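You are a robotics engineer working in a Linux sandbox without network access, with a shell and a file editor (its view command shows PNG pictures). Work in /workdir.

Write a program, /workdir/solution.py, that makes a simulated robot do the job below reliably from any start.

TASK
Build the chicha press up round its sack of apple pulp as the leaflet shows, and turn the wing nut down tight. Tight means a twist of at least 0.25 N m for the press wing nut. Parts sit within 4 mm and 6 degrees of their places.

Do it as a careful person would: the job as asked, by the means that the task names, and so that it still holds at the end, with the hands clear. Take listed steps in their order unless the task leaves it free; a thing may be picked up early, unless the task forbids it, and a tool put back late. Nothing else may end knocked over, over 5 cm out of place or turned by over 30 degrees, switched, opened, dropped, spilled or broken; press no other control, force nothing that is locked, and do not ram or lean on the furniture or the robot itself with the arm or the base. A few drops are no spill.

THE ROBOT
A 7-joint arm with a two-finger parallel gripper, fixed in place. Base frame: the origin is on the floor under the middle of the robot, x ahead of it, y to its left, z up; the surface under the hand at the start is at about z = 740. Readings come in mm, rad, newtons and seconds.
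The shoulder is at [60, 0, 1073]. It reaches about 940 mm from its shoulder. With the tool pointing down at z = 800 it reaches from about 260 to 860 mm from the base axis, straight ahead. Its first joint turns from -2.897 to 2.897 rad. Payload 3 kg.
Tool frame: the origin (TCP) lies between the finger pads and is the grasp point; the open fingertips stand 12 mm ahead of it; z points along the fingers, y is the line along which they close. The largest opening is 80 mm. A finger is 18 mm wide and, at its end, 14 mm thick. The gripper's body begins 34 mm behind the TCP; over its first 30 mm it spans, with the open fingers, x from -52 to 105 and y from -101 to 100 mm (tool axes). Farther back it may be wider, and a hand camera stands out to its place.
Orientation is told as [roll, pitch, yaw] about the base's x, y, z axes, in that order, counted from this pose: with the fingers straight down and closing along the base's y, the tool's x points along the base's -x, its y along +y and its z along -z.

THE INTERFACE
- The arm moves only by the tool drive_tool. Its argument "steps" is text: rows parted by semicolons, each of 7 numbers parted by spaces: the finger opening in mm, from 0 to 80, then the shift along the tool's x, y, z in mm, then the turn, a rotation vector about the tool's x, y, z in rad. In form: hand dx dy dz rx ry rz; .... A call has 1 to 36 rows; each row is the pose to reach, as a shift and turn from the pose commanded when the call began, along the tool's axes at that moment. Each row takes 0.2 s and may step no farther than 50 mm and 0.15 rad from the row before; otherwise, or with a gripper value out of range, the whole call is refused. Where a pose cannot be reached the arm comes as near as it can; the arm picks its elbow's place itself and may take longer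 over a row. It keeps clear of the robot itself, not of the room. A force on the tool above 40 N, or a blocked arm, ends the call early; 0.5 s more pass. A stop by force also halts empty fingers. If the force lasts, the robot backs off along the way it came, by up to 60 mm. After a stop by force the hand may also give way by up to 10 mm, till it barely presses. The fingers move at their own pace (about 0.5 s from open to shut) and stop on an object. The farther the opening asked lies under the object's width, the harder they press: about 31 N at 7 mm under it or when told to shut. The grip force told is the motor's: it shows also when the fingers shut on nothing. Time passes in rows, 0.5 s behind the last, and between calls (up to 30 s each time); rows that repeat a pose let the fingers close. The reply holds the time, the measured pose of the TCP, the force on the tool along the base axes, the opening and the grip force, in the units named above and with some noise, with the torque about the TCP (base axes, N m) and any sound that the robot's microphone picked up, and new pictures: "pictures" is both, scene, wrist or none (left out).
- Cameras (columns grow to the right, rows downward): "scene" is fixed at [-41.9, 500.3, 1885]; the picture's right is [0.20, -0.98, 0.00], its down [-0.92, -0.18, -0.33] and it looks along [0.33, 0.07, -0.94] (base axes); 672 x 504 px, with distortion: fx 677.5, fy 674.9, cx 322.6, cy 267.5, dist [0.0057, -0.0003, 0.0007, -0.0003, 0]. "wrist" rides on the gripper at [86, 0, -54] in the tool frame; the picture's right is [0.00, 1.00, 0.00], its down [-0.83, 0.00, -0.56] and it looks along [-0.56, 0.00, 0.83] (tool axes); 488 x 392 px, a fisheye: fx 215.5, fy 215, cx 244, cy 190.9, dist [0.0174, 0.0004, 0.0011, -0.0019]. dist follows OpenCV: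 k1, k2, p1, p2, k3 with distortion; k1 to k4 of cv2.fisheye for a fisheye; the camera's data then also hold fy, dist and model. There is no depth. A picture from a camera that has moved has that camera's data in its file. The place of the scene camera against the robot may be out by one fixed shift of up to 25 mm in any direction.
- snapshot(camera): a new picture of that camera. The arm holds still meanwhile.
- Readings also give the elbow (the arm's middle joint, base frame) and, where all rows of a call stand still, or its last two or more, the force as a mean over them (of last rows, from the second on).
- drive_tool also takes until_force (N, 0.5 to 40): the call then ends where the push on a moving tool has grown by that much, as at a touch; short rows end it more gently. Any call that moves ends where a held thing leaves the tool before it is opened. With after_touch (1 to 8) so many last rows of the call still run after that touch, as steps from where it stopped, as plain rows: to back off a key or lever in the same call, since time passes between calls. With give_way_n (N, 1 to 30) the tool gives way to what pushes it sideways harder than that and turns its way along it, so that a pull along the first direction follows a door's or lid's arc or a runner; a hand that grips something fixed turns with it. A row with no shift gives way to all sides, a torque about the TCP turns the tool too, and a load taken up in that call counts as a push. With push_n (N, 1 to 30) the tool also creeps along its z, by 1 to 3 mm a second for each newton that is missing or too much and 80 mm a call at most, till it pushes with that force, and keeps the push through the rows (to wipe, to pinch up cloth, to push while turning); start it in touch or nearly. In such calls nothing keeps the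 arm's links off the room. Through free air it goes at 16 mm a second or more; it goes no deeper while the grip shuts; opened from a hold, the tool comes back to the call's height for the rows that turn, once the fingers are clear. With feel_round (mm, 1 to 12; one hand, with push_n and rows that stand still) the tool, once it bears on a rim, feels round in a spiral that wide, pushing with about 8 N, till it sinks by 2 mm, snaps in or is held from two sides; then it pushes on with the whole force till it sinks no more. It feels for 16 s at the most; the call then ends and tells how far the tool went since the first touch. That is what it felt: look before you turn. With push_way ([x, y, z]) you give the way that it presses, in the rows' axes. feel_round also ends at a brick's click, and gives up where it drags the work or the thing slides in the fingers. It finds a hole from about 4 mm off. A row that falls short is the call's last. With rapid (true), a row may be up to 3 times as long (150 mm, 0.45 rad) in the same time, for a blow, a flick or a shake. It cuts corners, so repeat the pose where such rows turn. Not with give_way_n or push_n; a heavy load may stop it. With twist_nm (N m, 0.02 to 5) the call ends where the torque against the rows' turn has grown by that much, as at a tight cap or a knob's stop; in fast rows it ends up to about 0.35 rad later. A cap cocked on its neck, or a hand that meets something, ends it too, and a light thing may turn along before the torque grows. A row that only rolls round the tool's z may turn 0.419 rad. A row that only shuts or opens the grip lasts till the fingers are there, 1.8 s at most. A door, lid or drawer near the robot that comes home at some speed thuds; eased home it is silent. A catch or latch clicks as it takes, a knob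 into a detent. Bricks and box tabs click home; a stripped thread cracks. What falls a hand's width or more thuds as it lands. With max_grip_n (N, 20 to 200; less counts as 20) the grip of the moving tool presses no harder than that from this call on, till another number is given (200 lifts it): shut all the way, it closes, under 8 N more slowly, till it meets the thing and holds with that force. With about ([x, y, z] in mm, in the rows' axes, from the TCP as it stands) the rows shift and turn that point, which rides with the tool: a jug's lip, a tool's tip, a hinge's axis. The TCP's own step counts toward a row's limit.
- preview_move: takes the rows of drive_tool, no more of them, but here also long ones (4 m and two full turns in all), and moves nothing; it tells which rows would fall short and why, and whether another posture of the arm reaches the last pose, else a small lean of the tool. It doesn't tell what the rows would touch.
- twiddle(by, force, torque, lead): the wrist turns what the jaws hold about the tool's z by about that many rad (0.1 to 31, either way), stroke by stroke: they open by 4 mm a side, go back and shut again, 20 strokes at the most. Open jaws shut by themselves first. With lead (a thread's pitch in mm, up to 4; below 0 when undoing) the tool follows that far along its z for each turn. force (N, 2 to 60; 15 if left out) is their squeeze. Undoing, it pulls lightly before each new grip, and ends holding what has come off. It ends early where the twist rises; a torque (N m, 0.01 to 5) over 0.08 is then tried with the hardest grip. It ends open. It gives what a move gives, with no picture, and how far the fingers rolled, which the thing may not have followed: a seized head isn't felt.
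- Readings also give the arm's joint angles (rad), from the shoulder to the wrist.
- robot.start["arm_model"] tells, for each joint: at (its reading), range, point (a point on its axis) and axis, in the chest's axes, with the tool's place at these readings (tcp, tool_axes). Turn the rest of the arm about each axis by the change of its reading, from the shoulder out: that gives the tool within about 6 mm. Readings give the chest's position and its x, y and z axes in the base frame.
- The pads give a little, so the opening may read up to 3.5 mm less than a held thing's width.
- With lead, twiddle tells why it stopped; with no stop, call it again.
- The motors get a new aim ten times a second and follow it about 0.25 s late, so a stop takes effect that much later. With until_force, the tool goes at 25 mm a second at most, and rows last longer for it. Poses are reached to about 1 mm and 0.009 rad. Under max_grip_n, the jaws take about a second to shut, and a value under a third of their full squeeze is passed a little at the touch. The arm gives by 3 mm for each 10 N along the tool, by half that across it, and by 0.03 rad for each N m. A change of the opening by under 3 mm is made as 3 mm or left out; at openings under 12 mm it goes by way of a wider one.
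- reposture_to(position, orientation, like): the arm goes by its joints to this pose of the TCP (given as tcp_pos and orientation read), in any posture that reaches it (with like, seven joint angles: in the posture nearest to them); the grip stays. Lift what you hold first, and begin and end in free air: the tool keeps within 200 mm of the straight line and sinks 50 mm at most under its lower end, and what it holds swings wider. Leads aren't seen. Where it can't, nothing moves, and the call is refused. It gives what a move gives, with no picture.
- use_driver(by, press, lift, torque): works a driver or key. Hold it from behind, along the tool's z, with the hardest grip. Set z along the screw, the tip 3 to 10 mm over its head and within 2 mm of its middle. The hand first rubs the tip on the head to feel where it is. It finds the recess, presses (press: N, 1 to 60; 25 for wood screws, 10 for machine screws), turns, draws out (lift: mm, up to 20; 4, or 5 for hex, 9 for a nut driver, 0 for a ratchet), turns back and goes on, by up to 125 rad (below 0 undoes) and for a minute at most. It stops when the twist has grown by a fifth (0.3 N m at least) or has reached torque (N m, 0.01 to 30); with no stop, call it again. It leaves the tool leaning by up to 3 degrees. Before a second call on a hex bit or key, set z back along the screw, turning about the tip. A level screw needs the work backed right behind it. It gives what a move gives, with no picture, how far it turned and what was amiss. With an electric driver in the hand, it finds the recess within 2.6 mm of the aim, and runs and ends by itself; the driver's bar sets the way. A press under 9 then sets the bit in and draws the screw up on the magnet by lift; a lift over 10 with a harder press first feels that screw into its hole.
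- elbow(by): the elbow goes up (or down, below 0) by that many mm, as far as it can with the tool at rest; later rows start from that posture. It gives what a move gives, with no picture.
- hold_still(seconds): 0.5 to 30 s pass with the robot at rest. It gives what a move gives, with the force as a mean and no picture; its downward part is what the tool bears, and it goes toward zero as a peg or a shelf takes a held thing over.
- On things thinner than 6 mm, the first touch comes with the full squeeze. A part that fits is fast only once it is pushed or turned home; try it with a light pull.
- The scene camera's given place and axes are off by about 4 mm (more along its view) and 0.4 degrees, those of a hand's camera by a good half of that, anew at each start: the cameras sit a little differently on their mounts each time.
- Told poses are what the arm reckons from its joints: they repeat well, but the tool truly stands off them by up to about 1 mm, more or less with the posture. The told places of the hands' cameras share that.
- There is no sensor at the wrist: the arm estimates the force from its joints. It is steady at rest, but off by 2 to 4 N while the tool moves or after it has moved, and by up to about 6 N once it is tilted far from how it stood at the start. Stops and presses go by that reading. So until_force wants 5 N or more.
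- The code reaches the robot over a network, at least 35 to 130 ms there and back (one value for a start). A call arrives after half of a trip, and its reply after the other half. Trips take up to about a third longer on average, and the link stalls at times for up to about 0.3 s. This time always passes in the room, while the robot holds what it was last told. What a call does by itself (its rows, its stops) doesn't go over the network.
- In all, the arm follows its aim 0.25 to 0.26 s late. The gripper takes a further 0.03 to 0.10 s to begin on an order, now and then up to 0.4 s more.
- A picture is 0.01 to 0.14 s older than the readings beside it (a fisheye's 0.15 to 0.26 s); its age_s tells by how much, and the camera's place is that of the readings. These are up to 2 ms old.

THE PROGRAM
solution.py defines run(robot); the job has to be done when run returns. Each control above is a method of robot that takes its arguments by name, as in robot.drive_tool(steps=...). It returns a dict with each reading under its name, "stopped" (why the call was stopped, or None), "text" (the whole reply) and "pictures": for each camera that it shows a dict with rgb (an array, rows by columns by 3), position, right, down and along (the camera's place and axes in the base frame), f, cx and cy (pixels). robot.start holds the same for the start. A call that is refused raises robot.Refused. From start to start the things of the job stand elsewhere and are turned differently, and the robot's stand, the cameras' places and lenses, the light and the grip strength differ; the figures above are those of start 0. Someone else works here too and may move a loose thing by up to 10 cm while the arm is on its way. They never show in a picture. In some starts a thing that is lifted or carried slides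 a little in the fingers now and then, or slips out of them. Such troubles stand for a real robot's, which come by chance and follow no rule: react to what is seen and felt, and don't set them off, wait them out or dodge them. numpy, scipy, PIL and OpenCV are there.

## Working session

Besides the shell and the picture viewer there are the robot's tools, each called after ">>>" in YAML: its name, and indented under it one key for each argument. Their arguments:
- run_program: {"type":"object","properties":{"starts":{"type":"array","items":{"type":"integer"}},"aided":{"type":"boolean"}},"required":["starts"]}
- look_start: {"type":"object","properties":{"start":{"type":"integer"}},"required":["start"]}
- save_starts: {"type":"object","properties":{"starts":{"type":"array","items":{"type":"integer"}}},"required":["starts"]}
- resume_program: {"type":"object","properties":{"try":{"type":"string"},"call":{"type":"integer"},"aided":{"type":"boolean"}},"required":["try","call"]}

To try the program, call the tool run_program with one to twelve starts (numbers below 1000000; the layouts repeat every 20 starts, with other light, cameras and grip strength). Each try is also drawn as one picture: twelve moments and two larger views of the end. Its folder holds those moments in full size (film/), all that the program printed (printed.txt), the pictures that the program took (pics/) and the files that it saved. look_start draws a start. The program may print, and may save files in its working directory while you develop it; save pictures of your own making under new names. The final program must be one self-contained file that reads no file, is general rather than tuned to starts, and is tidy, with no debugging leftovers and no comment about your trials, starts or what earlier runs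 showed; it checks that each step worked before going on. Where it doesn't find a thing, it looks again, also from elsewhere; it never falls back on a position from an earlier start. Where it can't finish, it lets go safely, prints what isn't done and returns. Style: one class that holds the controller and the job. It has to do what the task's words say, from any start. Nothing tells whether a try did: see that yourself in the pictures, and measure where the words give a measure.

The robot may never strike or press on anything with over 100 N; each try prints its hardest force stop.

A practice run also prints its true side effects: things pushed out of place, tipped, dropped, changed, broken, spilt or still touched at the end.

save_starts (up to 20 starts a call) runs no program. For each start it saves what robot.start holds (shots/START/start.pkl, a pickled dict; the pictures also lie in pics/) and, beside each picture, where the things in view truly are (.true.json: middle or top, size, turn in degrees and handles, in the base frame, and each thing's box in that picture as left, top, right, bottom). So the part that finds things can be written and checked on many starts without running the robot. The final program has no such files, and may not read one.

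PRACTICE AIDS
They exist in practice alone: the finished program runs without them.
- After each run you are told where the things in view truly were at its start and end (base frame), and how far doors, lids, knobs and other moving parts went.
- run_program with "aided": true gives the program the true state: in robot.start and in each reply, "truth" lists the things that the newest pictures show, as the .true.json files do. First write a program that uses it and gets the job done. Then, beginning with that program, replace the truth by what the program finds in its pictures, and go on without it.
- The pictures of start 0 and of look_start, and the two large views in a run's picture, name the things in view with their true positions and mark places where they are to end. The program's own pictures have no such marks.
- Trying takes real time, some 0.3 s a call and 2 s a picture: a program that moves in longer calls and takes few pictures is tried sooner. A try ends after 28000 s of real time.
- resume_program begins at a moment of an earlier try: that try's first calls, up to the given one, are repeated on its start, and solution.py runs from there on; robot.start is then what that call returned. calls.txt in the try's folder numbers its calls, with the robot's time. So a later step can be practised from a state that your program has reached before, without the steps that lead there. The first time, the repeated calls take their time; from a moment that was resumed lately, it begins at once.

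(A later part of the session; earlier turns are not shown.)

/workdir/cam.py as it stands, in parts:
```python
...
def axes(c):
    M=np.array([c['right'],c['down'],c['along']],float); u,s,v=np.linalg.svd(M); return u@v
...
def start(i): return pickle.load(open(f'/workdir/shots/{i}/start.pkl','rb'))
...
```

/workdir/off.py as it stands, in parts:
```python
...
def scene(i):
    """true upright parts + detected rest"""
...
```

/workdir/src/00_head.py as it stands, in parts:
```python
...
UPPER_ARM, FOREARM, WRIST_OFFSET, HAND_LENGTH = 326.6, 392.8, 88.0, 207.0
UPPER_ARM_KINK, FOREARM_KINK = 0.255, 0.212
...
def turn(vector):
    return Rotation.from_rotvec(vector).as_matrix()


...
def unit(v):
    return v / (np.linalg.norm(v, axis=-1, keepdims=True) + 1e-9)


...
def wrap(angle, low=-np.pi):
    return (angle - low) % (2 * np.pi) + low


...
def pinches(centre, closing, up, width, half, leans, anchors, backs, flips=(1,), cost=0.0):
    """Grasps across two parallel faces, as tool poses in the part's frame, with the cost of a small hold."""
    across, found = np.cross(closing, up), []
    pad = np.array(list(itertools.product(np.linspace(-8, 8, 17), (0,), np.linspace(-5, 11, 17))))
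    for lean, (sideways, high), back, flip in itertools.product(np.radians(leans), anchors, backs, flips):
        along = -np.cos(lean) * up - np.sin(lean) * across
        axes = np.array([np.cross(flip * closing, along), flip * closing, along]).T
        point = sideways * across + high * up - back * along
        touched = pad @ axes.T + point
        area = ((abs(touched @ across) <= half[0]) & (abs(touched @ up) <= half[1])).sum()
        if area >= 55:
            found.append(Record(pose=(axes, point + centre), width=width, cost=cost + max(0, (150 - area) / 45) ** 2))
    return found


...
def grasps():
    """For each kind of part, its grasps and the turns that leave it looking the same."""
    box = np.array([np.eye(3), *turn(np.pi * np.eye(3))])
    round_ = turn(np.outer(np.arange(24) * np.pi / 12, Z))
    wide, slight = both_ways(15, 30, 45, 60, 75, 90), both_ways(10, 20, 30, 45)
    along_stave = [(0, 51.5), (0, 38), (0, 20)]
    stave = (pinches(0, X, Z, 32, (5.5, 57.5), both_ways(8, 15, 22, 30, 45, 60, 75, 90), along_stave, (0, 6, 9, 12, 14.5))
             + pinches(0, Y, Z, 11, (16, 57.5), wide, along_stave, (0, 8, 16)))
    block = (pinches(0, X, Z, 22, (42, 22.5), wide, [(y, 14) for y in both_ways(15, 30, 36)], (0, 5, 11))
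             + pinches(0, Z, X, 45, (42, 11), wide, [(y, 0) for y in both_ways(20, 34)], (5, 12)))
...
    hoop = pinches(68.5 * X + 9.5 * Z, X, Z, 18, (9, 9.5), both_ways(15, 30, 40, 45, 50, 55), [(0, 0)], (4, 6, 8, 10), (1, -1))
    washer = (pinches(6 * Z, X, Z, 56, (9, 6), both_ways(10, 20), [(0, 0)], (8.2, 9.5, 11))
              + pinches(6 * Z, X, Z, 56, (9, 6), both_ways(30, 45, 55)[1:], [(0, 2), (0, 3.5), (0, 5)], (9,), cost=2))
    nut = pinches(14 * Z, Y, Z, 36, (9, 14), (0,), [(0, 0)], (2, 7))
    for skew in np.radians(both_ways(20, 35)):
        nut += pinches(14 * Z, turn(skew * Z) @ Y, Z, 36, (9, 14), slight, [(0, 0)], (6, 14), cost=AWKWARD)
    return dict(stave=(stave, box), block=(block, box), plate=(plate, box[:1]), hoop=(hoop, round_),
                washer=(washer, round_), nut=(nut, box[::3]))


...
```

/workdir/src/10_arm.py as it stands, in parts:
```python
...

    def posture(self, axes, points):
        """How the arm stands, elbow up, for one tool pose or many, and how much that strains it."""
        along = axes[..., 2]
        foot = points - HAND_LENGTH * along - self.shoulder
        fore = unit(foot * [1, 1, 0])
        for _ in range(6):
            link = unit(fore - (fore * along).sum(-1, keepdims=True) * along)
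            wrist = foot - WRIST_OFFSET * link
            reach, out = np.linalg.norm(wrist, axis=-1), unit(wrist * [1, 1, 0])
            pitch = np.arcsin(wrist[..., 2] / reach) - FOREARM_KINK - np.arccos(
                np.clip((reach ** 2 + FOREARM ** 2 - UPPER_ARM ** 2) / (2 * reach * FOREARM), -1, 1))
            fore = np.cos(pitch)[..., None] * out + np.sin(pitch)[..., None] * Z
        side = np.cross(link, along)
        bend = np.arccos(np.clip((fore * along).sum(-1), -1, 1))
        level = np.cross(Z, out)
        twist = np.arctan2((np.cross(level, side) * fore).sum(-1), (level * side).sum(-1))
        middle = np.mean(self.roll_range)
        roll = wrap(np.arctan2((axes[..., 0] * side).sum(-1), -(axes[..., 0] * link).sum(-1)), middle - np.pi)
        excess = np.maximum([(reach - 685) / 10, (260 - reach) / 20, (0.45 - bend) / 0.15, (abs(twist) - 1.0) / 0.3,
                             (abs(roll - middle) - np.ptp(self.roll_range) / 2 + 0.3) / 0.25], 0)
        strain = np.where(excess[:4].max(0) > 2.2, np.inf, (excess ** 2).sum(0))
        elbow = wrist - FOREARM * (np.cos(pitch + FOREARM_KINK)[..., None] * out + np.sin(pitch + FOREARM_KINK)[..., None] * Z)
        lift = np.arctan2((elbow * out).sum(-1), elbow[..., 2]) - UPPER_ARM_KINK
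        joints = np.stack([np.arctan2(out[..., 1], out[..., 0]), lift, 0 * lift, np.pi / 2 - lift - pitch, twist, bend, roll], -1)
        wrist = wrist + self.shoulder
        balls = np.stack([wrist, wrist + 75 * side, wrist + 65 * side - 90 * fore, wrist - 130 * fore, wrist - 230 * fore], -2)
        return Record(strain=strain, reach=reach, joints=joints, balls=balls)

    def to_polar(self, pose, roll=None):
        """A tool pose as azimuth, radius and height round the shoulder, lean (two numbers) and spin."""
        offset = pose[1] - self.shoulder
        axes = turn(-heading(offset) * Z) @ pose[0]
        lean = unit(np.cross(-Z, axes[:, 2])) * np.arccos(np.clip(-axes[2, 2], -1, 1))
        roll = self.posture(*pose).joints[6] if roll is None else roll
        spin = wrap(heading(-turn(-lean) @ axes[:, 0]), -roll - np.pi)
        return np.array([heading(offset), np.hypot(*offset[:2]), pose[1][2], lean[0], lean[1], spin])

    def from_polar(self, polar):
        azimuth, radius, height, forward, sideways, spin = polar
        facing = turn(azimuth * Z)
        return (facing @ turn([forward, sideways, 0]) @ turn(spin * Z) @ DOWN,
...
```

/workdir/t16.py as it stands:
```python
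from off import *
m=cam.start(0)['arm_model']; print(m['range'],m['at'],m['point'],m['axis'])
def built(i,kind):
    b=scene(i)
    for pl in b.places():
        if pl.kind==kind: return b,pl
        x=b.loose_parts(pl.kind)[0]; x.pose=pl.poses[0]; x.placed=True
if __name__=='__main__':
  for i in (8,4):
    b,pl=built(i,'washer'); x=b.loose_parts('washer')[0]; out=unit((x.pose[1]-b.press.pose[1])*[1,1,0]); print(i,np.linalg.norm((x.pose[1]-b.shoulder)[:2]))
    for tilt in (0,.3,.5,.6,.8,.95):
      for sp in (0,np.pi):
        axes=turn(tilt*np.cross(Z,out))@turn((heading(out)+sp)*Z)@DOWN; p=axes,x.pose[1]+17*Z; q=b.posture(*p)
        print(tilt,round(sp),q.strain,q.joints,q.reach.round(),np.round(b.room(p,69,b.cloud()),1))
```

```bash
cd /workdir && python - <<'E'
p='src/10_arm.py'; s=open(p).read()
a=s.index('    def posture(self'); b=s.index('    def to_polar')
s=s[:a]+'''    def posture(self, axes, points):
        """How the arm stands, with its elbow well up, for one tool pose or many, and how much that strains it."""
        def dot(a, b):
            return (a * b).sum(-1)

        def mix(a, b, angle):
            return np.cos(angle)[..., None] * a + np.sin(angle)[..., None] * b

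        along = axes[..., None, :, 2]
        foot = points[..., None, :] - HAND_LENGTH * along - self.shoulder
        level = unit(np.cross(Z, foot))
        ahead = unit(np.cross(along, level))
        link = mix(ahead, np.cross(along, ahead), np.linspace(-1.5, 1.5, 21))
        side, wrist = np.cross(link, along), foot - WRIST_OFFSET * link
        reach, straight, level = np.linalg.norm(wrist, axis=-1), unit(wrist), unit(np.cross(Z, wrist))
        up = np.cross(straight, level)
        dip = np.arccos(np.clip((reach ** 2 + FOREARM ** 2 - UPPER_ARM ** 2) / (2 * reach * FOREARM), -1, 1))
        sine = dot(straight, side) / np.tan(dip + FOREARM_KINK) / np.hypot(dot(up, side), dot(level, side))
        swivel = np.arcsin(np.clip(sine, -1, 1)) - np.arctan2(dot(up, side), dot(level, side))
        up = mix(up, level, swivel)
        fore, hinge = mix(straight, -up, dip + FOREARM_KINK), np.cross(up, straight)
        bend = np.arctan2(dot(fore, link), dot(fore, along))
        twist = np.arctan2(dot(np.cross(hinge, side), fore), dot(hinge, side))
        middle = np.mean(self.roll_range)
        roll = wrap(np.arctan2(dot(axes[..., None, :, 0], side), -dot(axes[..., None, :, 0], link)), middle - np.pi)
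        excess = np.maximum([(reach - 685) / 10, (260 - reach) / 20, (-0.3 - bend) / 0.1, (abs(twist) - 1.0) / 0.3,
                             (abs(swivel) - 0.15) / 0.3, (abs(sine) > 1) * 9.0], 0)
        strain = np.where(excess.max(0) > 2.2, np.inf, (excess ** 2).sum(0))
        elbow = wrist - FOREARM * mix(straight, -up, dip)
        lift = np.arctan2(dot(elbow, np.cross(level, Z)), elbow[..., 2]) - UPPER_ARM_KINK
        joints = [np.arctan2(wrist[..., 1], wrist[..., 0]), lift, 0 * lift, np.arccos(fore[..., 2]) - lift, twist, bend, roll]
        strain_at_roll = np.maximum((abs(roll - middle) - np.ptp(self.roll_range) / 2 + 0.3) / 0.25, 0) ** 2
        table = np.concatenate([np.stack([strain + strain_at_roll, reach, *joints], -1), wrist + self.shoulder, side, fore], -1)
        best = (np.minimum(strain, 50) + swivel ** 2 + 0.05 * twist ** 2).argmin(-1)
        table = np.take_along_axis(table, best[..., None, None], -2)[..., 0, :]
        wrist, side, fore = np.split(table[..., 9:], 3, -1)
        balls = np.stack([wrist, wrist + 75 * side, wrist + 65 * side - 90 * fore, wrist - 130 * fore, wrist - 230 * fore], -2)
        return Record(strain=table[..., 0], reach=table[..., 1], joints=table[..., 2:9], balls=balls)

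'''+s[b:]
open(p,'w').write(s)
p='src/00_head.py'; s=open(p).read()
s=s.replace("(0, 6, 9, 12, 14.5))","(0, 6, 9, 12, 14.5, 16))").replace("if area >= 55:","if area >= 48:")
open(p,'w').write(s)
E
export OMP_NUM_THREADS=1 OPENBLAS_NUM_THREADS=1; python t16.py | tail -26; cat > t17.py <<'E'
from off import *
b=scene(17); m=cam.start(0)['arm_model']
def fk(q):
    R=np.array(m['tool_axes'],float).T; p=np.array(m['tcp'],float)
    for k in range(6,-1,-1):
        T=turn(unit(np.array(m['axis'][k]))*(q[k]-m['at'][k])); c=np.array(m['point'][k]); R=T@R; p=T@(p-c)+c
    return R,p+[0,0,1073]
print(fk(m['at']))
for q in ([.8,.2,0,2.2,.1,.9,-2.8],[.3,.6,0,1.5,.6,1.1,-1.1],[.3,.5,0,2.3,0,-.3,1.],[.3,.5,0,2.3,-.5,.5,1.],[.3,.9,0,1.0,-.8,1.3,.2],[.3,.5,.3,2.3,.3,0,1.]):
    r=b.posture(*fk(q)); print(q,r.joints,r.strain,r.reach)
p=fk(q); t=time.time(); [b.posture(*p) for _ in range(1000)]; print(time.time()-t)
t=time.time(); b.posture(np.tile(p[0],(5000,1,1)),np.tile(p[1],(5000,1))); print(time.time()-t)
E
python t17.py
```

```text
8 464.42437489864807
0 0 0.0 [ 1.03  0.45  0.    2.47 -0.    0.22 -2.91] 392.0 [  6.5 -12. ]
0 3 0.0 [ 1.03  0.45  0.    2.47 -0.    0.22  0.23] 392.0 [ 6.5 -4. ]
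0.3 0 0.0 [ 1.1   0.51  0.    2.58  0.22 -0.25 -3.04] 353.0 [  5.1 -12. ]
0.3 3 0.0 [ 1.1   0.51  0.    2.58  0.22 -0.25  0.1 ] 353.0 [5.1 0.1]
0.5 0 inf [ 1.13  0.6   0.    2.44  0.26 -0.58 -3.03] 342.0 [ 4.4 -6.8]
0.5 3 inf [ 1.13  0.6   0.    2.44  0.26 -0.58  0.11] 342.0 [4.4 2.6]
0.6 0 inf [ 1.15  0.67  0.    2.31  0.28 -0.75 -3.04] 341.0 [4.3 1.8]
0.6 3 inf [ 1.15  0.67  0.    2.31  0.28 -0.75  0.1 ] 341.0 [ 4.3 -3.3]
0.8 0 inf [ 1.18  0.81  0.    2.05  0.31 -1.07 -3.05] 352.0 [ 4.5 10.5]
0.8 3 inf [ 1.18  0.81  0.    2.05  0.31 -1.07  0.09] 352.0 [  4.5 -26.7]
0.95 0 inf [ 1.2   0.93  0.    1.87  0.33 -1.29 -3.08] 368.0 [ 5.  -5.9]
0.95 3 inf [ 1.2   0.93  0.    1.87  0.33 -1.29  0.06] 368.0 [  5.  -43.1]
4 429.08856894585296
0 0 0.0 [ 0.71  0.41  0.    2.58  0.    0.15 -2.7 ] 358.0 [  6.5 -11.6]
0 3 0.0 [0.71 0.41 0.   2.58 0.   0.15 0.44] 358.0 [ 6.5 -4. ]
0.3 0 0.0 [ 0.86  0.48  0.    2.6   0.44 -0.29 -2.95] 329.0 [ 5.1 -9.2]
0.3 3 0.0 [ 0.86  0.48  0.    2.6   0.44 -0.29  0.19] 329.0 [ 5.1 10. ]
0.5 0 inf [ 0.93  0.59  0.    2.4   0.5  -0.61 -2.94] 322.0 [4.4 3.3]
0.5 3 inf [ 0.93  0.59  0.    2.4   0.5  -0.61  0.21] 322.0 [4.4 8.8]
0.6 0 inf [ 0.96  0.66  0.    2.27  0.53 -0.77 -2.93] 324.0 [ 4.3 13.3]
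0.6 3 inf [ 0.96  0.66  0.    2.27  0.53 -0.77  0.21] 324.0 [ 4.3 -3.3]
0.8 0 inf [ 1.01  0.82  0.    2.    0.59 -1.09 -2.95] 338.0 [ 4.5 13.5]
0.8 3 inf [ 1.01  0.82  0.    2.    0.59 -1.09  0.19] 338.0 [  4.5 -26.7]
0.95 0 inf [ 1.01  0.93  0.    1.82  0.62 -1.24 -2.84] 351.0 [  5. -17.]
0.95 3 inf [ 1.01  0.93  0.    1.82  0.62 -1.24  0.3 ] 351.0 [  5.  -43.1]
(array([[-1.,  0.,  0.],
       [ 0.,  1.,  0.],
       [-0.,  0., -1.]]), array([ 370.4,  369.9, 1124.4]))
[0.8, 0.2, 0, 2.2, 0.1, 0.9, -2.8] [ 0.79  0.2   0.    2.2   0.03  0.9  -2.75] 0.0 468.3693566970996
[0.3, 0.6, 0, 1.5, 0.6, 1.1, -1.1] [ 0.3   0.6   0.    1.49  0.68  1.13 -1.14] 0.0 627.5891607376088
[0.3, 0.5, 0, 2.3, 0, -0.3, 1.0] [ 0.3  0.5  0.   2.3  0.  -0.3  1. ] 7.078256783036277e-06 440.97724127380064
[0.3, 0.5, 0, 2.3, -0.5, 0.5, 1.0] [ 0.31  0.5   0.    2.3  -0.39  0.48  0.93] 0.0 438.5949694078084
[0.3, 0.9, 0, 1.0, -0.8, 1.3, 0.2] [ 0.31  0.91  0.    0.99 -0.51  1.21  0.11] 0.7183658824168535 692.0941634239281
[0.3, 0.5, 0.3, 2.3, 0.3, 0, 1.0] [ 0.59  0.48  0.    2.27  0.28 -0.    1.02] 0.0 440.5844605224002
0.5303833484649658
0.15266680717468262
```

```bash
cd /workdir && ls && wc -l src/*.py && cat build.sh
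```

```text
base.pkl
build.sh
cam.py
col.py
dev_a.py
dev_b.py
dev_log.py
dev_survey.py
explib.py
m1.py
m2.py
m3.py
meas.py
o1.txt
o2.txt
off.py
old_survey_solution.py
ortho.py
pics
runs
shots
sol_off.py
solution.py
src
start0
t1.py
t10.py
t11.py
t12.py
t13.py
t14.py
t15.py
t16.py
t17.py
t2.py
t3.py
t4.py
t5.py
t6.py
t7.py
t8.py
t9.py
v
  279 src/00_head.py
  191 src/10_arm.py
  256 src/20_vision.py
  183 src/30_search.py
  188 src/40_plan.py
  131 src/45_survey.py
  195 src/50_job.py
 1423 total
cat src/*.py > ${1:-solution.py}
```

```bash
cd /workdir && cat src/00_head.py
```

```text
"""Builds the chicha press: staves, hoop, half plates, blocks, washer and wing nut.

Parts are found by fitting their shapes to the edges in the hand camera's pictures.
Every grasp and path is checked against those shapes before the arm takes it.
Units are mm, rad and N; a pose is a pair (rotation matrix, position).
"""
import contextlib
import functools
import itertools
from types import SimpleNamespace as Record

import cv2
import numpy as np
from scipy.spatial import cKDTree
from scipy.spatial.transform import Rotation

X, Y, Z = np.eye(3)
DOWN = np.diag([-1.0, 1.0, -1.0])       # the tool's axes at orientation zero
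TABLE = 740.0
TIP = 12.3                              # fingertips ahead of the TCP
UPPER_ARM, FOREARM, WRIST_OFFSET, HAND_LENGTH = 326.6, 392.8, 88.0, 207.0
UPPER_ARM_KINK, FOREARM_KINK = 0.255, 0.212
NEUTRAL, WOOD, BROWN, RED = range(4)    # colour classes

# The press, from the table up; its x axis points along the spout.
POCKET_RADIUS, POCKET_FLOOR, POCKET_MOUTH = 63.5, 50.0, 71.0
SACK_TOP, SPINDLE_TOP = 126.0, 230.0
STAVE_LENGTH = 115.0
HOOP_SEAT, NOTCH_FLOOR = 149.0, SACK_TOP + 23

STOCK = dict(leaflet=1, rack=2, stave=10, block=2, plate=2, nut=1, hoop=1, washer=1)
FAR = 5000
LOOKOUT = 310.0                         # a height above the table that clears all things
WORK_AREA = (250, 600)                  # how far the table reaches in front of the press, and beside it
AWKWARD = 14                            # the cost from which a part is better set down and taken anew
SURE = 0.4                              # the rating from which a thing counts as seen
# How far a pose may be off: shifts along x, y, z, then turns about them.
FLAT = np.array([10, 10, 0, 0, 0, 0.2])
FREE = np.array([4, 4, 4, 0.08, 0.08, 0.08])
IN_HAND = np.array([1.5, 0.3, 1.5, 0.02, 0.04, 0.02])


class Trouble(Exception):
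    """A step did not go as it should."""


def turn(vector):
    return Rotation.from_rotvec(vector).as_matrix()


def turn_vector(matrix):
    return Rotation.from_matrix(matrix).as_rotvec()


def unit(v):
    return v / (np.linalg.norm(v, axis=-1, keepdims=True) + 1e-9)


def heading(v):
    return np.arctan2(v[1], v[0])


def wrap(angle, low=-np.pi):
    return (angle - low) % (2 * np.pi) + low


def compose(a, b):
    return a[0] @ b[0], a[0] @ b[1] + a[1]


def inverse(a):
    return a[0].T, -a[0].T @ a[1]


def shifted(pose, by):
    return pose[0], pose[1] + by


def camera_pose(picture):
    left, _, right = np.linalg.svd(np.array([picture['right'], picture['down'], picture['along']], float).T)
    return left @ right, np.array(picture['position'], float)


def solid(low, high, radius=np.inf, bore=0.0, axes=np.eye(3), at=(0, 0, 0)):
    """A box, cut down to a cylinder or tube about its own z axis where radii are given."""
    return Record(low=np.array(low, float), high=np.array(high, float), radius=radius, bore=bore,
                  axes=axes, at=np.array(at, float))


def tube(radius, bottom, top, bore=0.0, **placing):
    return solid((-radius - 1, -radius - 1, bottom), (radius + 1, radius + 1, top), radius, bore, **placing)


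def gap_to(s, points):
    """Distance of points from a solid, negative inside it."""
    p = (points - s.at) @ s.axes
    d = np.maximum(s.low - p, p - s.high)
    if np.isfinite(s.radius):
        r = np.hypot(p[..., 0], p[..., 1])
        ring = np.maximum(r - s.radius, s.bore - r if s.bore else -np.inf)
        d = np.stack([np.maximum(ring, d[..., :2].max(-1)), d[..., 2]], -1)
    return np.linalg.norm(np.maximum(d, 0), axis=-1) + np.minimum(d.max(-1), 0)


def ray_to(s, origin, rays):
    """How far rays go till they meet a solid; infinite where they miss it."""
    o, d = (origin - s.at) @ s.axes, rays @ s.axes + 1e-9
    a, b = (s.low - o) / d, (s.high - o) / d
    enter, leave = np.minimum(a, b).max(-1), np.maximum(a, b).min(-1)
    if np.isfinite(s.radius):
        flat = (d[..., :2] ** 2).sum(-1)
        nearest = -(d[..., :2] @ o[:2]) / flat
        miss = o[:2] @ o[:2] - nearest ** 2 * flat
        half = np.sqrt(np.maximum(s.radius ** 2 - miss, 0) / flat)
        enter, leave = np.maximum(enter, nearest - half), np.minimum(leave, nearest + half)
        half = np.sqrt(np.maximum(s.bore ** 2 - miss, 0) / flat)
        enter = np.where(abs(enter - nearest) < half, nearest + half, enter)
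    return np.where((enter < leave) & (enter > 0), enter, np.inf)


def between(a, b, step):
    """The middles of equal pieces of a line, each about a step long."""
    a, b = np.asarray(a, float), np.asarray(b, float)
    n = max(1, int(round(np.linalg.norm(b - a) / step)))
    return a + np.multiply.outer((np.arange(n) + 0.5) / n, b - a)


def line(a, b, face, other, step, smooth=0.0):
    """Edge samples, each as point, tangent, the normals of both faces, and a flag for rounds."""
    tangent = unit(np.subtract(b, a, dtype=float))
    return [np.r_[p, tangent, face, other, smooth] for p in between(a, b, step)]


def turned_rows(rows, axes):
    """Samples whose leading columns are vectors, with those vectors turned."""
    width = rows.shape[1] // 3 * 3
    return np.hstack([(rows[:, :width].reshape(-1, 3) @ axes.T).reshape(-1, width), rows[:, width:]])


def outline(s, step):
    """Edge samples and surface samples (point, normal) of one solid, in its part's frame."""
    edges, skin, ends = [], [], ((s.low, -1), (s.high, 1))
    for i, j, k in ((0, 1, 2), (1, 2, 0), (2, 0, 1)):
        u, v, w = np.eye(3)[[i, j, k]]
        for (first, a), (second, b) in itertools.product(ends, ends):
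            corner = first[j] * v + second[k] * w
            edges += line(corner + s.low[i] * u, corner + s.high[i] * u, a * v, b * w, step)
        for (end, a), p, q in itertools.product(ends, between(s.low[j] * v, s.high[j] * v, 7),
                                                between(s.low[k] * w, s.high[k] * w, 7)):
            skin.append(np.r_[end[i] * u + p + q, a * u])
    for radius, side in ((s.radius, 1), (s.bore, -1)):
        if not 0 < radius < np.inf:
            continue
        count = max(12, int(2 * np.pi * radius / step))
        left, right = turn(np.pi / count * Z), turn(-np.pi / count * Z)
        for out in turn(np.outer(np.arange(count) * 2 * np.pi / count, Z)) @ X:
            for end, a in ends:
                edges.append(np.r_[radius * out + end[2] * Z, np.cross(Z, out), side * out, a * Z, 0])
            foot, top = radius * out + s.low[2] * Z, radius * out + s.high[2] * Z
            skin += [np.r_[p, side * out] for p in between(foot, top, 7)]
            if side > 0 and s.high[2] - s.low[2] > radius:
                edges += line(foot, top, left @ out, right @ out, step, 1.0)
    edges, skin = turned_rows(np.array(edges), s.axes), turned_rows(np.array(skin), s.axes)
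    edges[:, :3] += s.at
    skin[:, :3] += s.at
    return edges[abs(gap_to(s, edges[:, :3])) < 0.05], skin[abs(gap_to(s, skin[:, :3])) < 0.05]


def shape(solids, colour, step, period=np.pi, rests=(np.eye(3),), lines=(), unseen=()):
    """A kind of thing: its solids, its visible edges and surface, and the ways it lies on a table."""
    def outside(points):
        return np.min([gap_to(s, points) for s in solids], 0) > 0.1
    edges, skin = (np.vstack(rows) for rows in zip(*(outline(s, step) for s in solids)))
    points, tangents = edges[:, :3], edges[:, 3:6]
    first, second = edges[:, 6:9], edges[:, 9:12]
    edges = edges[outside(points + 0.5 * first - 0.2 * second) & outside(points + 0.5 * second - 0.2 * first)
                  | (edges[:, 12] > 0) & outside(points + 0.3 * (first + second))]
    skin = skin[outside(skin[:, :3] + 0.5 * skin[:, 3:])]
    cloud = np.vstack([edges[edges[:, 12] == 0, :3], skin[:, :3]] + [outline(s, 8)[1][:, :3] for s in unseen])
    edges = np.vstack([edges, *lines])
    shuffle = np.random.default_rng(0).permutation
    return Record(solids=list(solids), bulk=[*solids, *unseen], edges=shuffle(edges), skin=shuffle(skin), cloud=cloud,
                  middle=(cloud.min(0) + cloud.max(0)) / 2, span=np.ptp(cloud, axis=0).max() / 2, long_axis=np.ptp(cloud, axis=0).argmax(),
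                  colour=colour, period=period or 1e-3, rests=rests, size=np.linalg.norm(cloud, axis=1).max())


def press_shape():
    rim = POCKET_MOUTH
    pocket = (line((76.4, -22, rim), (76.4, 22, rim), X, Z, 9) + line((71.2, -16, rim), (71.2, 16, rim), -X, Z, 8)
              + line((76.4, -22, POCKET_FLOOR), (76.4, 22, POCKET_FLOOR), X, X, 11)
              + line((60, 17.8, rim), (70, 17.8, rim), -Y, Z, 5) + line((60, -17.8, rim), (70, -17.8, rim), Y, Z, 5))
    lines = [turned_rows(np.array(pocket), turn(k * np.pi / 5 * Z)) for k in range(10)]
    feet = [solid((90, -15, 0), (124, 15, 6), axes=turn(a * Z)) for a in np.radians([60, 180, 300])]
    solids = [tube(105.5, 44.5, 66, bore=101.4), tube(101.5, 44.5, POCKET_FLOOR), tube(51.2, 70, SACK_TOP + 0.7),
              tube(7.6, SACK_TOP, SPINDLE_TOP), solid((104, -12, 44), (135, 12, 52)), *feet]
    unseen = [tube(54.5, 70, SACK_TOP - 6), tube(78, POCKET_FLOOR, rim - 1, bore=73), tube(98, 0, 44)]
    return shape(solids, RED, 9, 2 * np.pi, lines=lines, unseen=unseen)


def shapes():
    """All kinds of things. Origins lie in the middle of a part's foot, or in a box's middle."""
    along_x, on_x, on_y = turn(np.pi / 2 * Y), turn(np.pi / 2 * X), turn(np.pi / 2 * Y)
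    wings = dict(axes=along_x, at=(0, 0, 17))
    plate = [solid((-56, 0.5, 0), (-8.8, 56, 12), 55.5), solid((8.8, 0.5, 0), (56, 56, 12), 55.5),
             solid((-8.8, 9, 0), (8.8, 56, 12), 55.5), solid((-40, 22, 12), (40, 36.4, 23)),
             solid((-9, 22, 23), (9, 36.4, 31)), solid((-40, 22, 23), (-33, 36.4, 31)), solid((33, 22, 23), (40, 36.4, 31))]
    rack = [solid((-130, -29, 0), (130, 29, 8))] + [
        solid((max(x - 20.5, -130), -29, 8), (min(x + 20.5, 130), 29, 24)) for x in range(-135, 136, 54)]
    return dict(
        press=press_shape(),
        leaflet=shape([solid((-1, -210, 0), (0, 210, 297), axes=turn(-np.pi / 6 * Y), at=(0, 0, 6))], None, 14, 2 * np.pi,
                      unseen=[solid((-150, -210, 0), (-5, 210, 4))]),
        rack=shape(rack, WOOD, 14),
        stave=shape([solid((-16, -5.5, -57.5), (16, 5.5, 57.5))], WOOD, 6, rests=(np.eye(3), on_x, on_y)),
        block=shape([solid((-11, -42, -22.5), (11, 42, 22.5))], BROWN, 6, rests=(np.eye(3), on_y, on_x)),
        plate=shape(plate, WOOD, 5, 2 * np.pi),
        hoop=shape([tube(77.5, 16, 19, bore=59.5), tube(77.5, 0, 16, bore=73)], NEUTRAL, 7, None),
        washer=shape([tube(28, 0, 12, bore=9.5)], NEUTRAL, 4, None),
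        nut=shape([tube(18, 0, 28, bore=8.3), tube(6.5, -48, -17, **wings), tube(6.5, 17, 48, **wings),
                   tube(8.5, -61, -48, **wings), tube(8.5, 48, 61, **wings)], RED, 4))


def pinches(centre, closing, up, width, half, leans, anchors, backs, flips=(1,), cost=0.0):
    """Grasps across two parallel faces, as tool poses in the part's frame, with the cost of a small hold."""
    across, found = np.cross(closing, up), []
    pad = np.array(list(itertools.product(np.linspace(-8, 8, 17), (0,), np.linspace(-5, 11, 17))))
    for lean, (sideways, high), back, flip in itertools.product(np.radians(leans), anchors, backs, flips):
        along = -np.cos(lean) * up - np.sin(lean) * across
        axes = np.array([np.cross(flip * closing, along), flip * closing, along]).T
        point = sideways * across + high * up - back * along
        touched = pad @ axes.T + point
        area = ((abs(touched @ across) <= half[0]) & (abs(touched @ up) <= half[1])).sum()
        if area >= 48:
            found.append(Record(pose=(axes, point + centre), width=width, cost=cost + max(0, (150 - area) / 45) ** 2))
    return found


def both_ways(*degrees):
    return (0, *degrees, *(-d for d in degrees))


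def grasps():
    """For each kind of part, its grasps and the turns that leave it looking the same."""
    box = np.array([np.eye(3), *turn(np.pi * np.eye(3))])
    round_ = turn(np.outer(np.arange(24) * np.pi / 12, Z))
    wide, slight = both_ways(15, 30, 45, 60, 75, 90), both_ways(10, 20, 30, 45)
    along_stave = [(0, 51.5), (0, 38), (0, 20)]
    stave = (pinches(0, X, Z, 32, (5.5, 57.5), both_ways(8, 15, 22, 30, 45, 60, 75, 90), along_stave, (0, 6, 9, 12, 14.5, 16))
             + pinches(0, Y, Z, 11, (16, 57.5), wide, along_stave, (0, 8, 16)))
    block = (pinches(0, X, Z, 22, (42, 22.5), wide, [(y, 14) for y in both_ways(15, 30, 36)], (0, 5, 11))
             + pinches(0, Z, X, 45, (42, 11), wide, [(y, 0) for y in both_ways(20, 34)], (5, 12)))
    plate = (pinches(29 * Y + 27 * Z, X, Z, 18, (7, 4), both_ways(4, 8, 12, 20, 30), [(0, 0)], (9.2, 10.2, 11.2, 12.2), (1, -1))
             + pinches(29.2 * Y + 18 * Z, Y, Z, 14, (40, 5), slight, [(x, 0) for x in both_ways(25)], (8, 11), (1, -1)))
    hoop = pinches(68.5 * X + 9.5 * Z, X, Z, 18, (9, 9.5), both_ways(15, 30, 40, 45, 50, 55), [(0, 0)], (4, 6, 8, 10), (1, -1))
    washer = (pinches(6 * Z, X, Z, 56, (9, 6), both_ways(10, 20), [(0, 0)], (8.2, 9.5, 11))
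              + pinches(6 * Z, X, Z, 56, (9, 6), both_ways(30, 45, 55)[1:], [(0, 2), (0, 3.5), (0, 5)], (9,), cost=2))
    nut = pinches(14 * Z, Y, Z, 36, (9, 14), (0,), [(0, 0)], (2, 7))
    for skew in np.radians(both_ways(20, 35)):
        nut += pinches(14 * Z, turn(skew * Z) @ Y, Z, 36, (9, 14), slight, [(0, 0)], (6, 14), cost=AWKWARD)
    return dict(stave=(stave, box), block=(block, box), plate=(plate, box[:1]), hoop=(hoop, round_),
                washer=(washer, round_), nut=(nut, box[::3]))


@functools.lru_cache
def hand_solids(opening):
    """The gripper with its camera and flange, in the tool's frame; the fingers come first."""
    solids = []
    for top, end, width, thickness in ((-4, TIP, 9, 14.5), (-18, -4, 10, 21), (-34, -18, 10.5, 27)):
        solids += [solid((-width, opening / 2, top), (width, opening / 2 + thickness, end)),
                   solid((-width, -opening / 2 - thickness, top), (width, -opening / 2, end))]
    return solids + [solid((-18, -101, -72), (18, 101, -34)), solid((-24, -104, -105), (24, 104, -72)),
                     solid((-52, -16, -100), (-18, 16, -45)), solid((18, -5, -125), (45, 5, -85)),
                     solid((45, -5, -110), (70, 5, -72)), solid((68, -12, -92), (112, 12, -49)),
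                     tube(47, -265, -100), solid((0, -90, -160), (60, 0, -103))]


class PressBuilder:
    """The arm's controller, its eyes, and the job."""
```

```bash
cd /workdir && cat src/10_arm.py
```

```text
    def __init__(self, robot):
        self.robot = robot
        self.shapes, self.grasps = shapes(), grasps()
        self.things, self.seen_on_table, self.held, self.press = [], [], None, None
        self.mount, self.white = np.zeros(6), np.zeros(2)
        self.random = np.random.default_rng(0)
        self.note(robot.start)
        self.asked = min(self.opening, 80.0)
        self.lens = compose(inverse(self.tool), camera_pose(robot.start['pictures']['wrist']))
        self.shoulder = np.add(robot.start['chest position'], robot.start['arm_model']['point'][0])
        self.roll_range = robot.start['arm_model']['range'][6]

    # ------------------------------------------------------------------ moving

    def note(self, reply):
        """Takes in a reply's readings and tells whether the call was stopped."""
        self.set_tool((Rotation.from_euler('xyz', reply['orientation']).as_matrix() @ DOWN, np.array(reply['tcp_pos'], float)))
        self.opening, self.joints, self.reply = reply['grip_width'], np.array(reply['joint angles']), reply
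        return bool(reply['stopped'])

    def set_tool(self, pose):
        self.tool = pose
        if self.held:
            self.held.part.pose = compose(pose, self.held.pose)

    def send(self, rows, **limits):
        steps = ';'.join(' '.join(f'{v:.4f}' for v in (self.asked, *row)) for row in rows)
        return self.note(self.robot.drive_tool(steps=steps, **limits))

    def drive(self, poses, pace=45.0, **limits):
        """Takes the tool through poses at a pace in mm per row; tells whether it was stopped."""
        path, last = [], self.tool
        for pose in poses:
            shift, spin = pose[1] - last[1], turn_vector(pose[0] @ last[0].T)
            count = max(1, int(np.ceil(max(np.linalg.norm(shift) / pace, np.linalg.norm(spin) / 0.125))))
            path += [(turn(spin * k / count) @ last[0], last[1] + shift * k / count) for k in range(1, count + 1)]
            last = pose
        while path:
            local = [compose(inverse(self.tool), pose) for pose in path[:36]]
            rows = list(itertools.takewhile(lambda row: np.linalg.norm(row[3:]) < 1.8,
                                            (np.r_[shift, turn_vector(axes)] for axes, shift in local)))
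            if np.linalg.norm(rows[0][:3]) > 50 or np.linalg.norm(rows[0][3:]) > 0.15:
                raise Trouble('the arm does not follow its path')
            if self.send(rows, **limits):
                return True
            path = path[len(rows):]
        return False

    def settle(self, pose, tolerance=0.6):
        """Corrects the tool's pose till the foot of the held part, or the TCP, is where it should be."""
        point = np.zeros(3)
        if self.held:
            cloud = self.held.part.shape.cloud @ self.held.pose[0].T + self.held.pose[1]
            heights = cloud @ pose[0][2]
            point = cloud[heights < heights.min() + 3].mean(0)
        for _ in range(2):
            error = (self.tool[0] - pose[0]) @ point + self.tool[1] - pose[1]
            if np.linalg.norm(error * (1, 1, 0.5)) < tolerance:
                break
            self.drive([pose, pose], 10)

    def set_opening(self, width):
        self.asked = float(np.clip(width, 0, 80))
        self.send([np.zeros(6)] * 2)

    def look(self):
        """A new view from the hand camera."""
        picture = self.robot.snapshot(camera='wrist')['pictures']['wrist']
        self.set_tool(compose(camera_pose(picture), inverse(self.lens)))
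        return self.make_view(picture, self.tool)

    def posture(self, axes, points):
        """How the arm stands, with its elbow well up, for one tool pose or many, and how much that strains it."""
        def dot(a, b):
            return (a * b).sum(-1)

        def mix(a, b, angle):
            return np.cos(angle)[..., None] * a + np.sin(angle)[..., None] * b

        along = axes[..., None, :, 2]
        foot = points[..., None, :] - HAND_LENGTH * along - self.shoulder
        level = unit(np.cross(Z, foot))
        ahead = unit(np.cross(along, level))
        link = mix(ahead, np.cross(along, ahead), np.linspace(-1.5, 1.5, 21))
        side, wrist = np.cross(link, along), foot - WRIST_OFFSET * link
        reach, straight, level = np.linalg.norm(wrist, axis=-1), unit(wrist), unit(np.cross(Z, wrist))
        up = np.cross(straight, level)
        dip = np.arccos(np.clip((reach ** 2 + FOREARM ** 2 - UPPER_ARM ** 2) / (2 * reach * FOREARM), -1, 1))
        sine = dot(straight, side) / np.tan(dip + FOREARM_KINK) / np.hypot(dot(up, side), dot(level, side))
        swivel = np.arcsin(np.clip(sine, -1, 1)) - np.arctan2(dot(up, side), dot(level, side))
        up = mix(up, level, swivel)
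        fore, hinge = mix(straight, -up, dip + FOREARM_KINK), np.cross(up, straight)
        bend = np.arctan2(dot(fore, link), dot(fore, along))
        twist = np.arctan2(dot(np.cross(hinge, side), fore), dot(hinge, side))
        middle = np.mean(self.roll_range)
        roll = wrap(np.arctan2(dot(axes[..., None, :, 0], side), -dot(axes[..., None, :, 0], link)), middle - np.pi)
        excess = np.maximum([(reach - 685) / 10, (260 - reach) / 20, (-0.3 - bend) / 0.1, (abs(twist) - 1.0) / 0.3,
                             (abs(swivel) - 0.15) / 0.3, (abs(sine) > 1) * 9.0], 0)
        strain = np.where(excess.max(0) > 2.2, np.inf, (excess ** 2).sum(0))
        elbow = wrist - FOREARM * mix(straight, -up, dip)
        lift = np.arctan2(dot(elbow, np.cross(level, Z)), elbow[..., 2]) - UPPER_ARM_KINK
        joints = [np.arctan2(wrist[..., 1], wrist[..., 0]), lift, 0 * lift, np.arccos(fore[..., 2]) - lift, twist, bend, roll]
        strain_at_roll = np.maximum((abs(roll - middle) - np.ptp(self.roll_range) / 2 + 0.3) / 0.25, 0) ** 2
        table = np.concatenate([np.stack([strain + strain_at_roll, reach, *joints], -1), wrist + self.shoulder, side, fore], -1)
        best = (np.minimum(strain, 50) + swivel ** 2 + 0.05 * twist ** 2).argmin(-1)
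        table = np.take_along_axis(table, best[..., None, None], -2)[..., 0, :]
        wrist, side, fore = np.split(table[..., 9:], 3, -1)
        balls = np.stack([wrist, wrist + 75 * side, wrist + 65 * side - 90 * fore, wrist - 130 * fore, wrist - 230 * fore], -2)
        return Record(strain=table[..., 0], reach=table[..., 1], joints=table[..., 2:9], balls=balls)

    def to_polar(self, pose, roll=None):
        """A tool pose as azimuth, radius and height round the shoulder, lean (two numbers) and spin."""
        offset = pose[1] - self.shoulder
        axes = turn(-heading(offset) * Z) @ pose[0]
        lean = unit(np.cross(-Z, axes[:, 2])) * np.arccos(np.clip(-axes[2, 2], -1, 1))
        roll = self.posture(*pose).joints[6] if roll is None else roll
        spin = wrap(heading(-turn(-lean) @ axes[:, 0]), -roll - np.pi)
        return np.array([heading(offset), np.hypot(*offset[:2]), pose[1][2], lean[0], lean[1], spin])

    def from_polar(self, polar):
        azimuth, radius, height, forward, sideways, spin = polar
        facing = turn(azimuth * Z)
        return (facing @ turn([forward, sideways, 0]) @ turn(spin * Z) @ DOWN,
                self.shoulder * [1, 1, 0] + facing @ (radius, 0, height))

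    def cloud(self, without=()):
        """Points on all the things that stand about."""
        skipped = [*without, self.held and self.held.part]
        return np.vstack([np.full((1, 3), 1e4)] + [t.shape.cloud @ t.pose[0].T + t.pose[1] for t in self.things
                                                   if not any(t is other for other in skipped)])

    def room(self, pose, opening, cloud):
        """The gaps that the fingers, and the rest of the hand and arm, keep from a cloud and from the table."""
        local = (cloud - pose[1]) @ pose[0]
        balls = self.posture(*pose).balls
        tall = cloud[cloud[:, 2] > balls[:, 2].min() - 90]
        arm = np.linalg.norm(tall[:, None] - balls, axis=2).min(initial=balls[:, 2].min() - TABLE) - 68
        solids, gaps = hand_solids(round(opening)), []
        for group in (solids[:6], solids[6:]):
            low, high = np.min([s.low for s in group], 0), np.max([s.high for s in group], 0)
            near = local[((local > low - 25) & (local < high + 25)).all(1)]
            lowest = min(np.minimum(pose[0][2] * s.low, pose[0][2] * s.high).sum() for s in group)
            gaps.append(min([gap_to(s, near).min(initial=25) for s in group] + [pose[1][2] + lowest - TABLE + 2.5]))
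        return gaps[0], min(gaps[1], arm)

    def free_gap(self, pose, cloud):
        """The gap that the hand and what it holds keep from everything else."""
        gap = min(self.room(pose, self.opening, cloud))
        if self.held:
            axes, origin = compose(pose, self.held.pose)
            kind = self.held.part.shape
            near = (cloud[np.linalg.norm(cloud - origin, axis=1) < kind.size + 25] - origin) @ axes
            gap = min([gap, (kind.cloud @ axes[2]).min() + origin[2] - TABLE] + [gap_to(s, near).min(initial=25) for s in kind.bulk])
        return gap

    def within_reach(self, polar, least, most):
        """A polar pose as a plain one, moved in or out till the wrist is so far from the shoulder."""
        for _ in range(3):
            reach = self.posture(*self.from_polar(polar)).reach
            polar = polar + np.eye(6)[1] * (np.clip(reach, least, most) - reach)
        return self.from_polar(polar)

    def sweep(self, first, last):
        """Poses between two polar ones, drawn in where they would be out of reach."""
        change = last - first
        length = np.linalg.norm(change[:3] * [max(first[1], last[1]), 1, 1])
        count = int(np.ceil(max(length / 40, (abs(change[0] + change[5]) + np.linalg.norm(change[3:5])) / 0.115, 1)))
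        return [self.within_reach(first + change * k / count, 215, 708) for k in range(1, count + 1)]

    def route(self, goal):
        """The lowest path to a pose that goes up, across and down with room to spare."""
        first, last = self.to_polar(self.tool, self.joints[6]), self.to_polar(goal)
        cloud = self.cloud()
        margin = min(20, self.free_gap(self.tool, cloud) - 1, self.free_gap(goal, cloud) - 1)
        for height in np.arange(max(first[2], last[2]), max(first[2], last[2], TABLE + 450) + 1, 25):
            up, down = first.copy(), last.copy()
            up[2] = down[2] = height
            across = self.sweep(up, down)
            spare = margin if len(across) < 3 else 20
            if all(self.free_gap(pose, cloud) > spare for pose in across[1:-1]):
                break
        return (self.sweep(first, up) + across + across[-1:] + self.sweep(down, last))[:-1] + [goal, goal]

    def travel(self, goal, opening=None):
        """Goes through free air to a pose."""
        self.asked = self.asked if opening is None else opening
        stopped = self.drive(self.route(goal))
        if stopped or np.linalg.norm(self.tool[1] - goal[1]) > 8:
            raise Trouble(f'the arm did not get to its goal ({self.reply["stopped"]})')
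```

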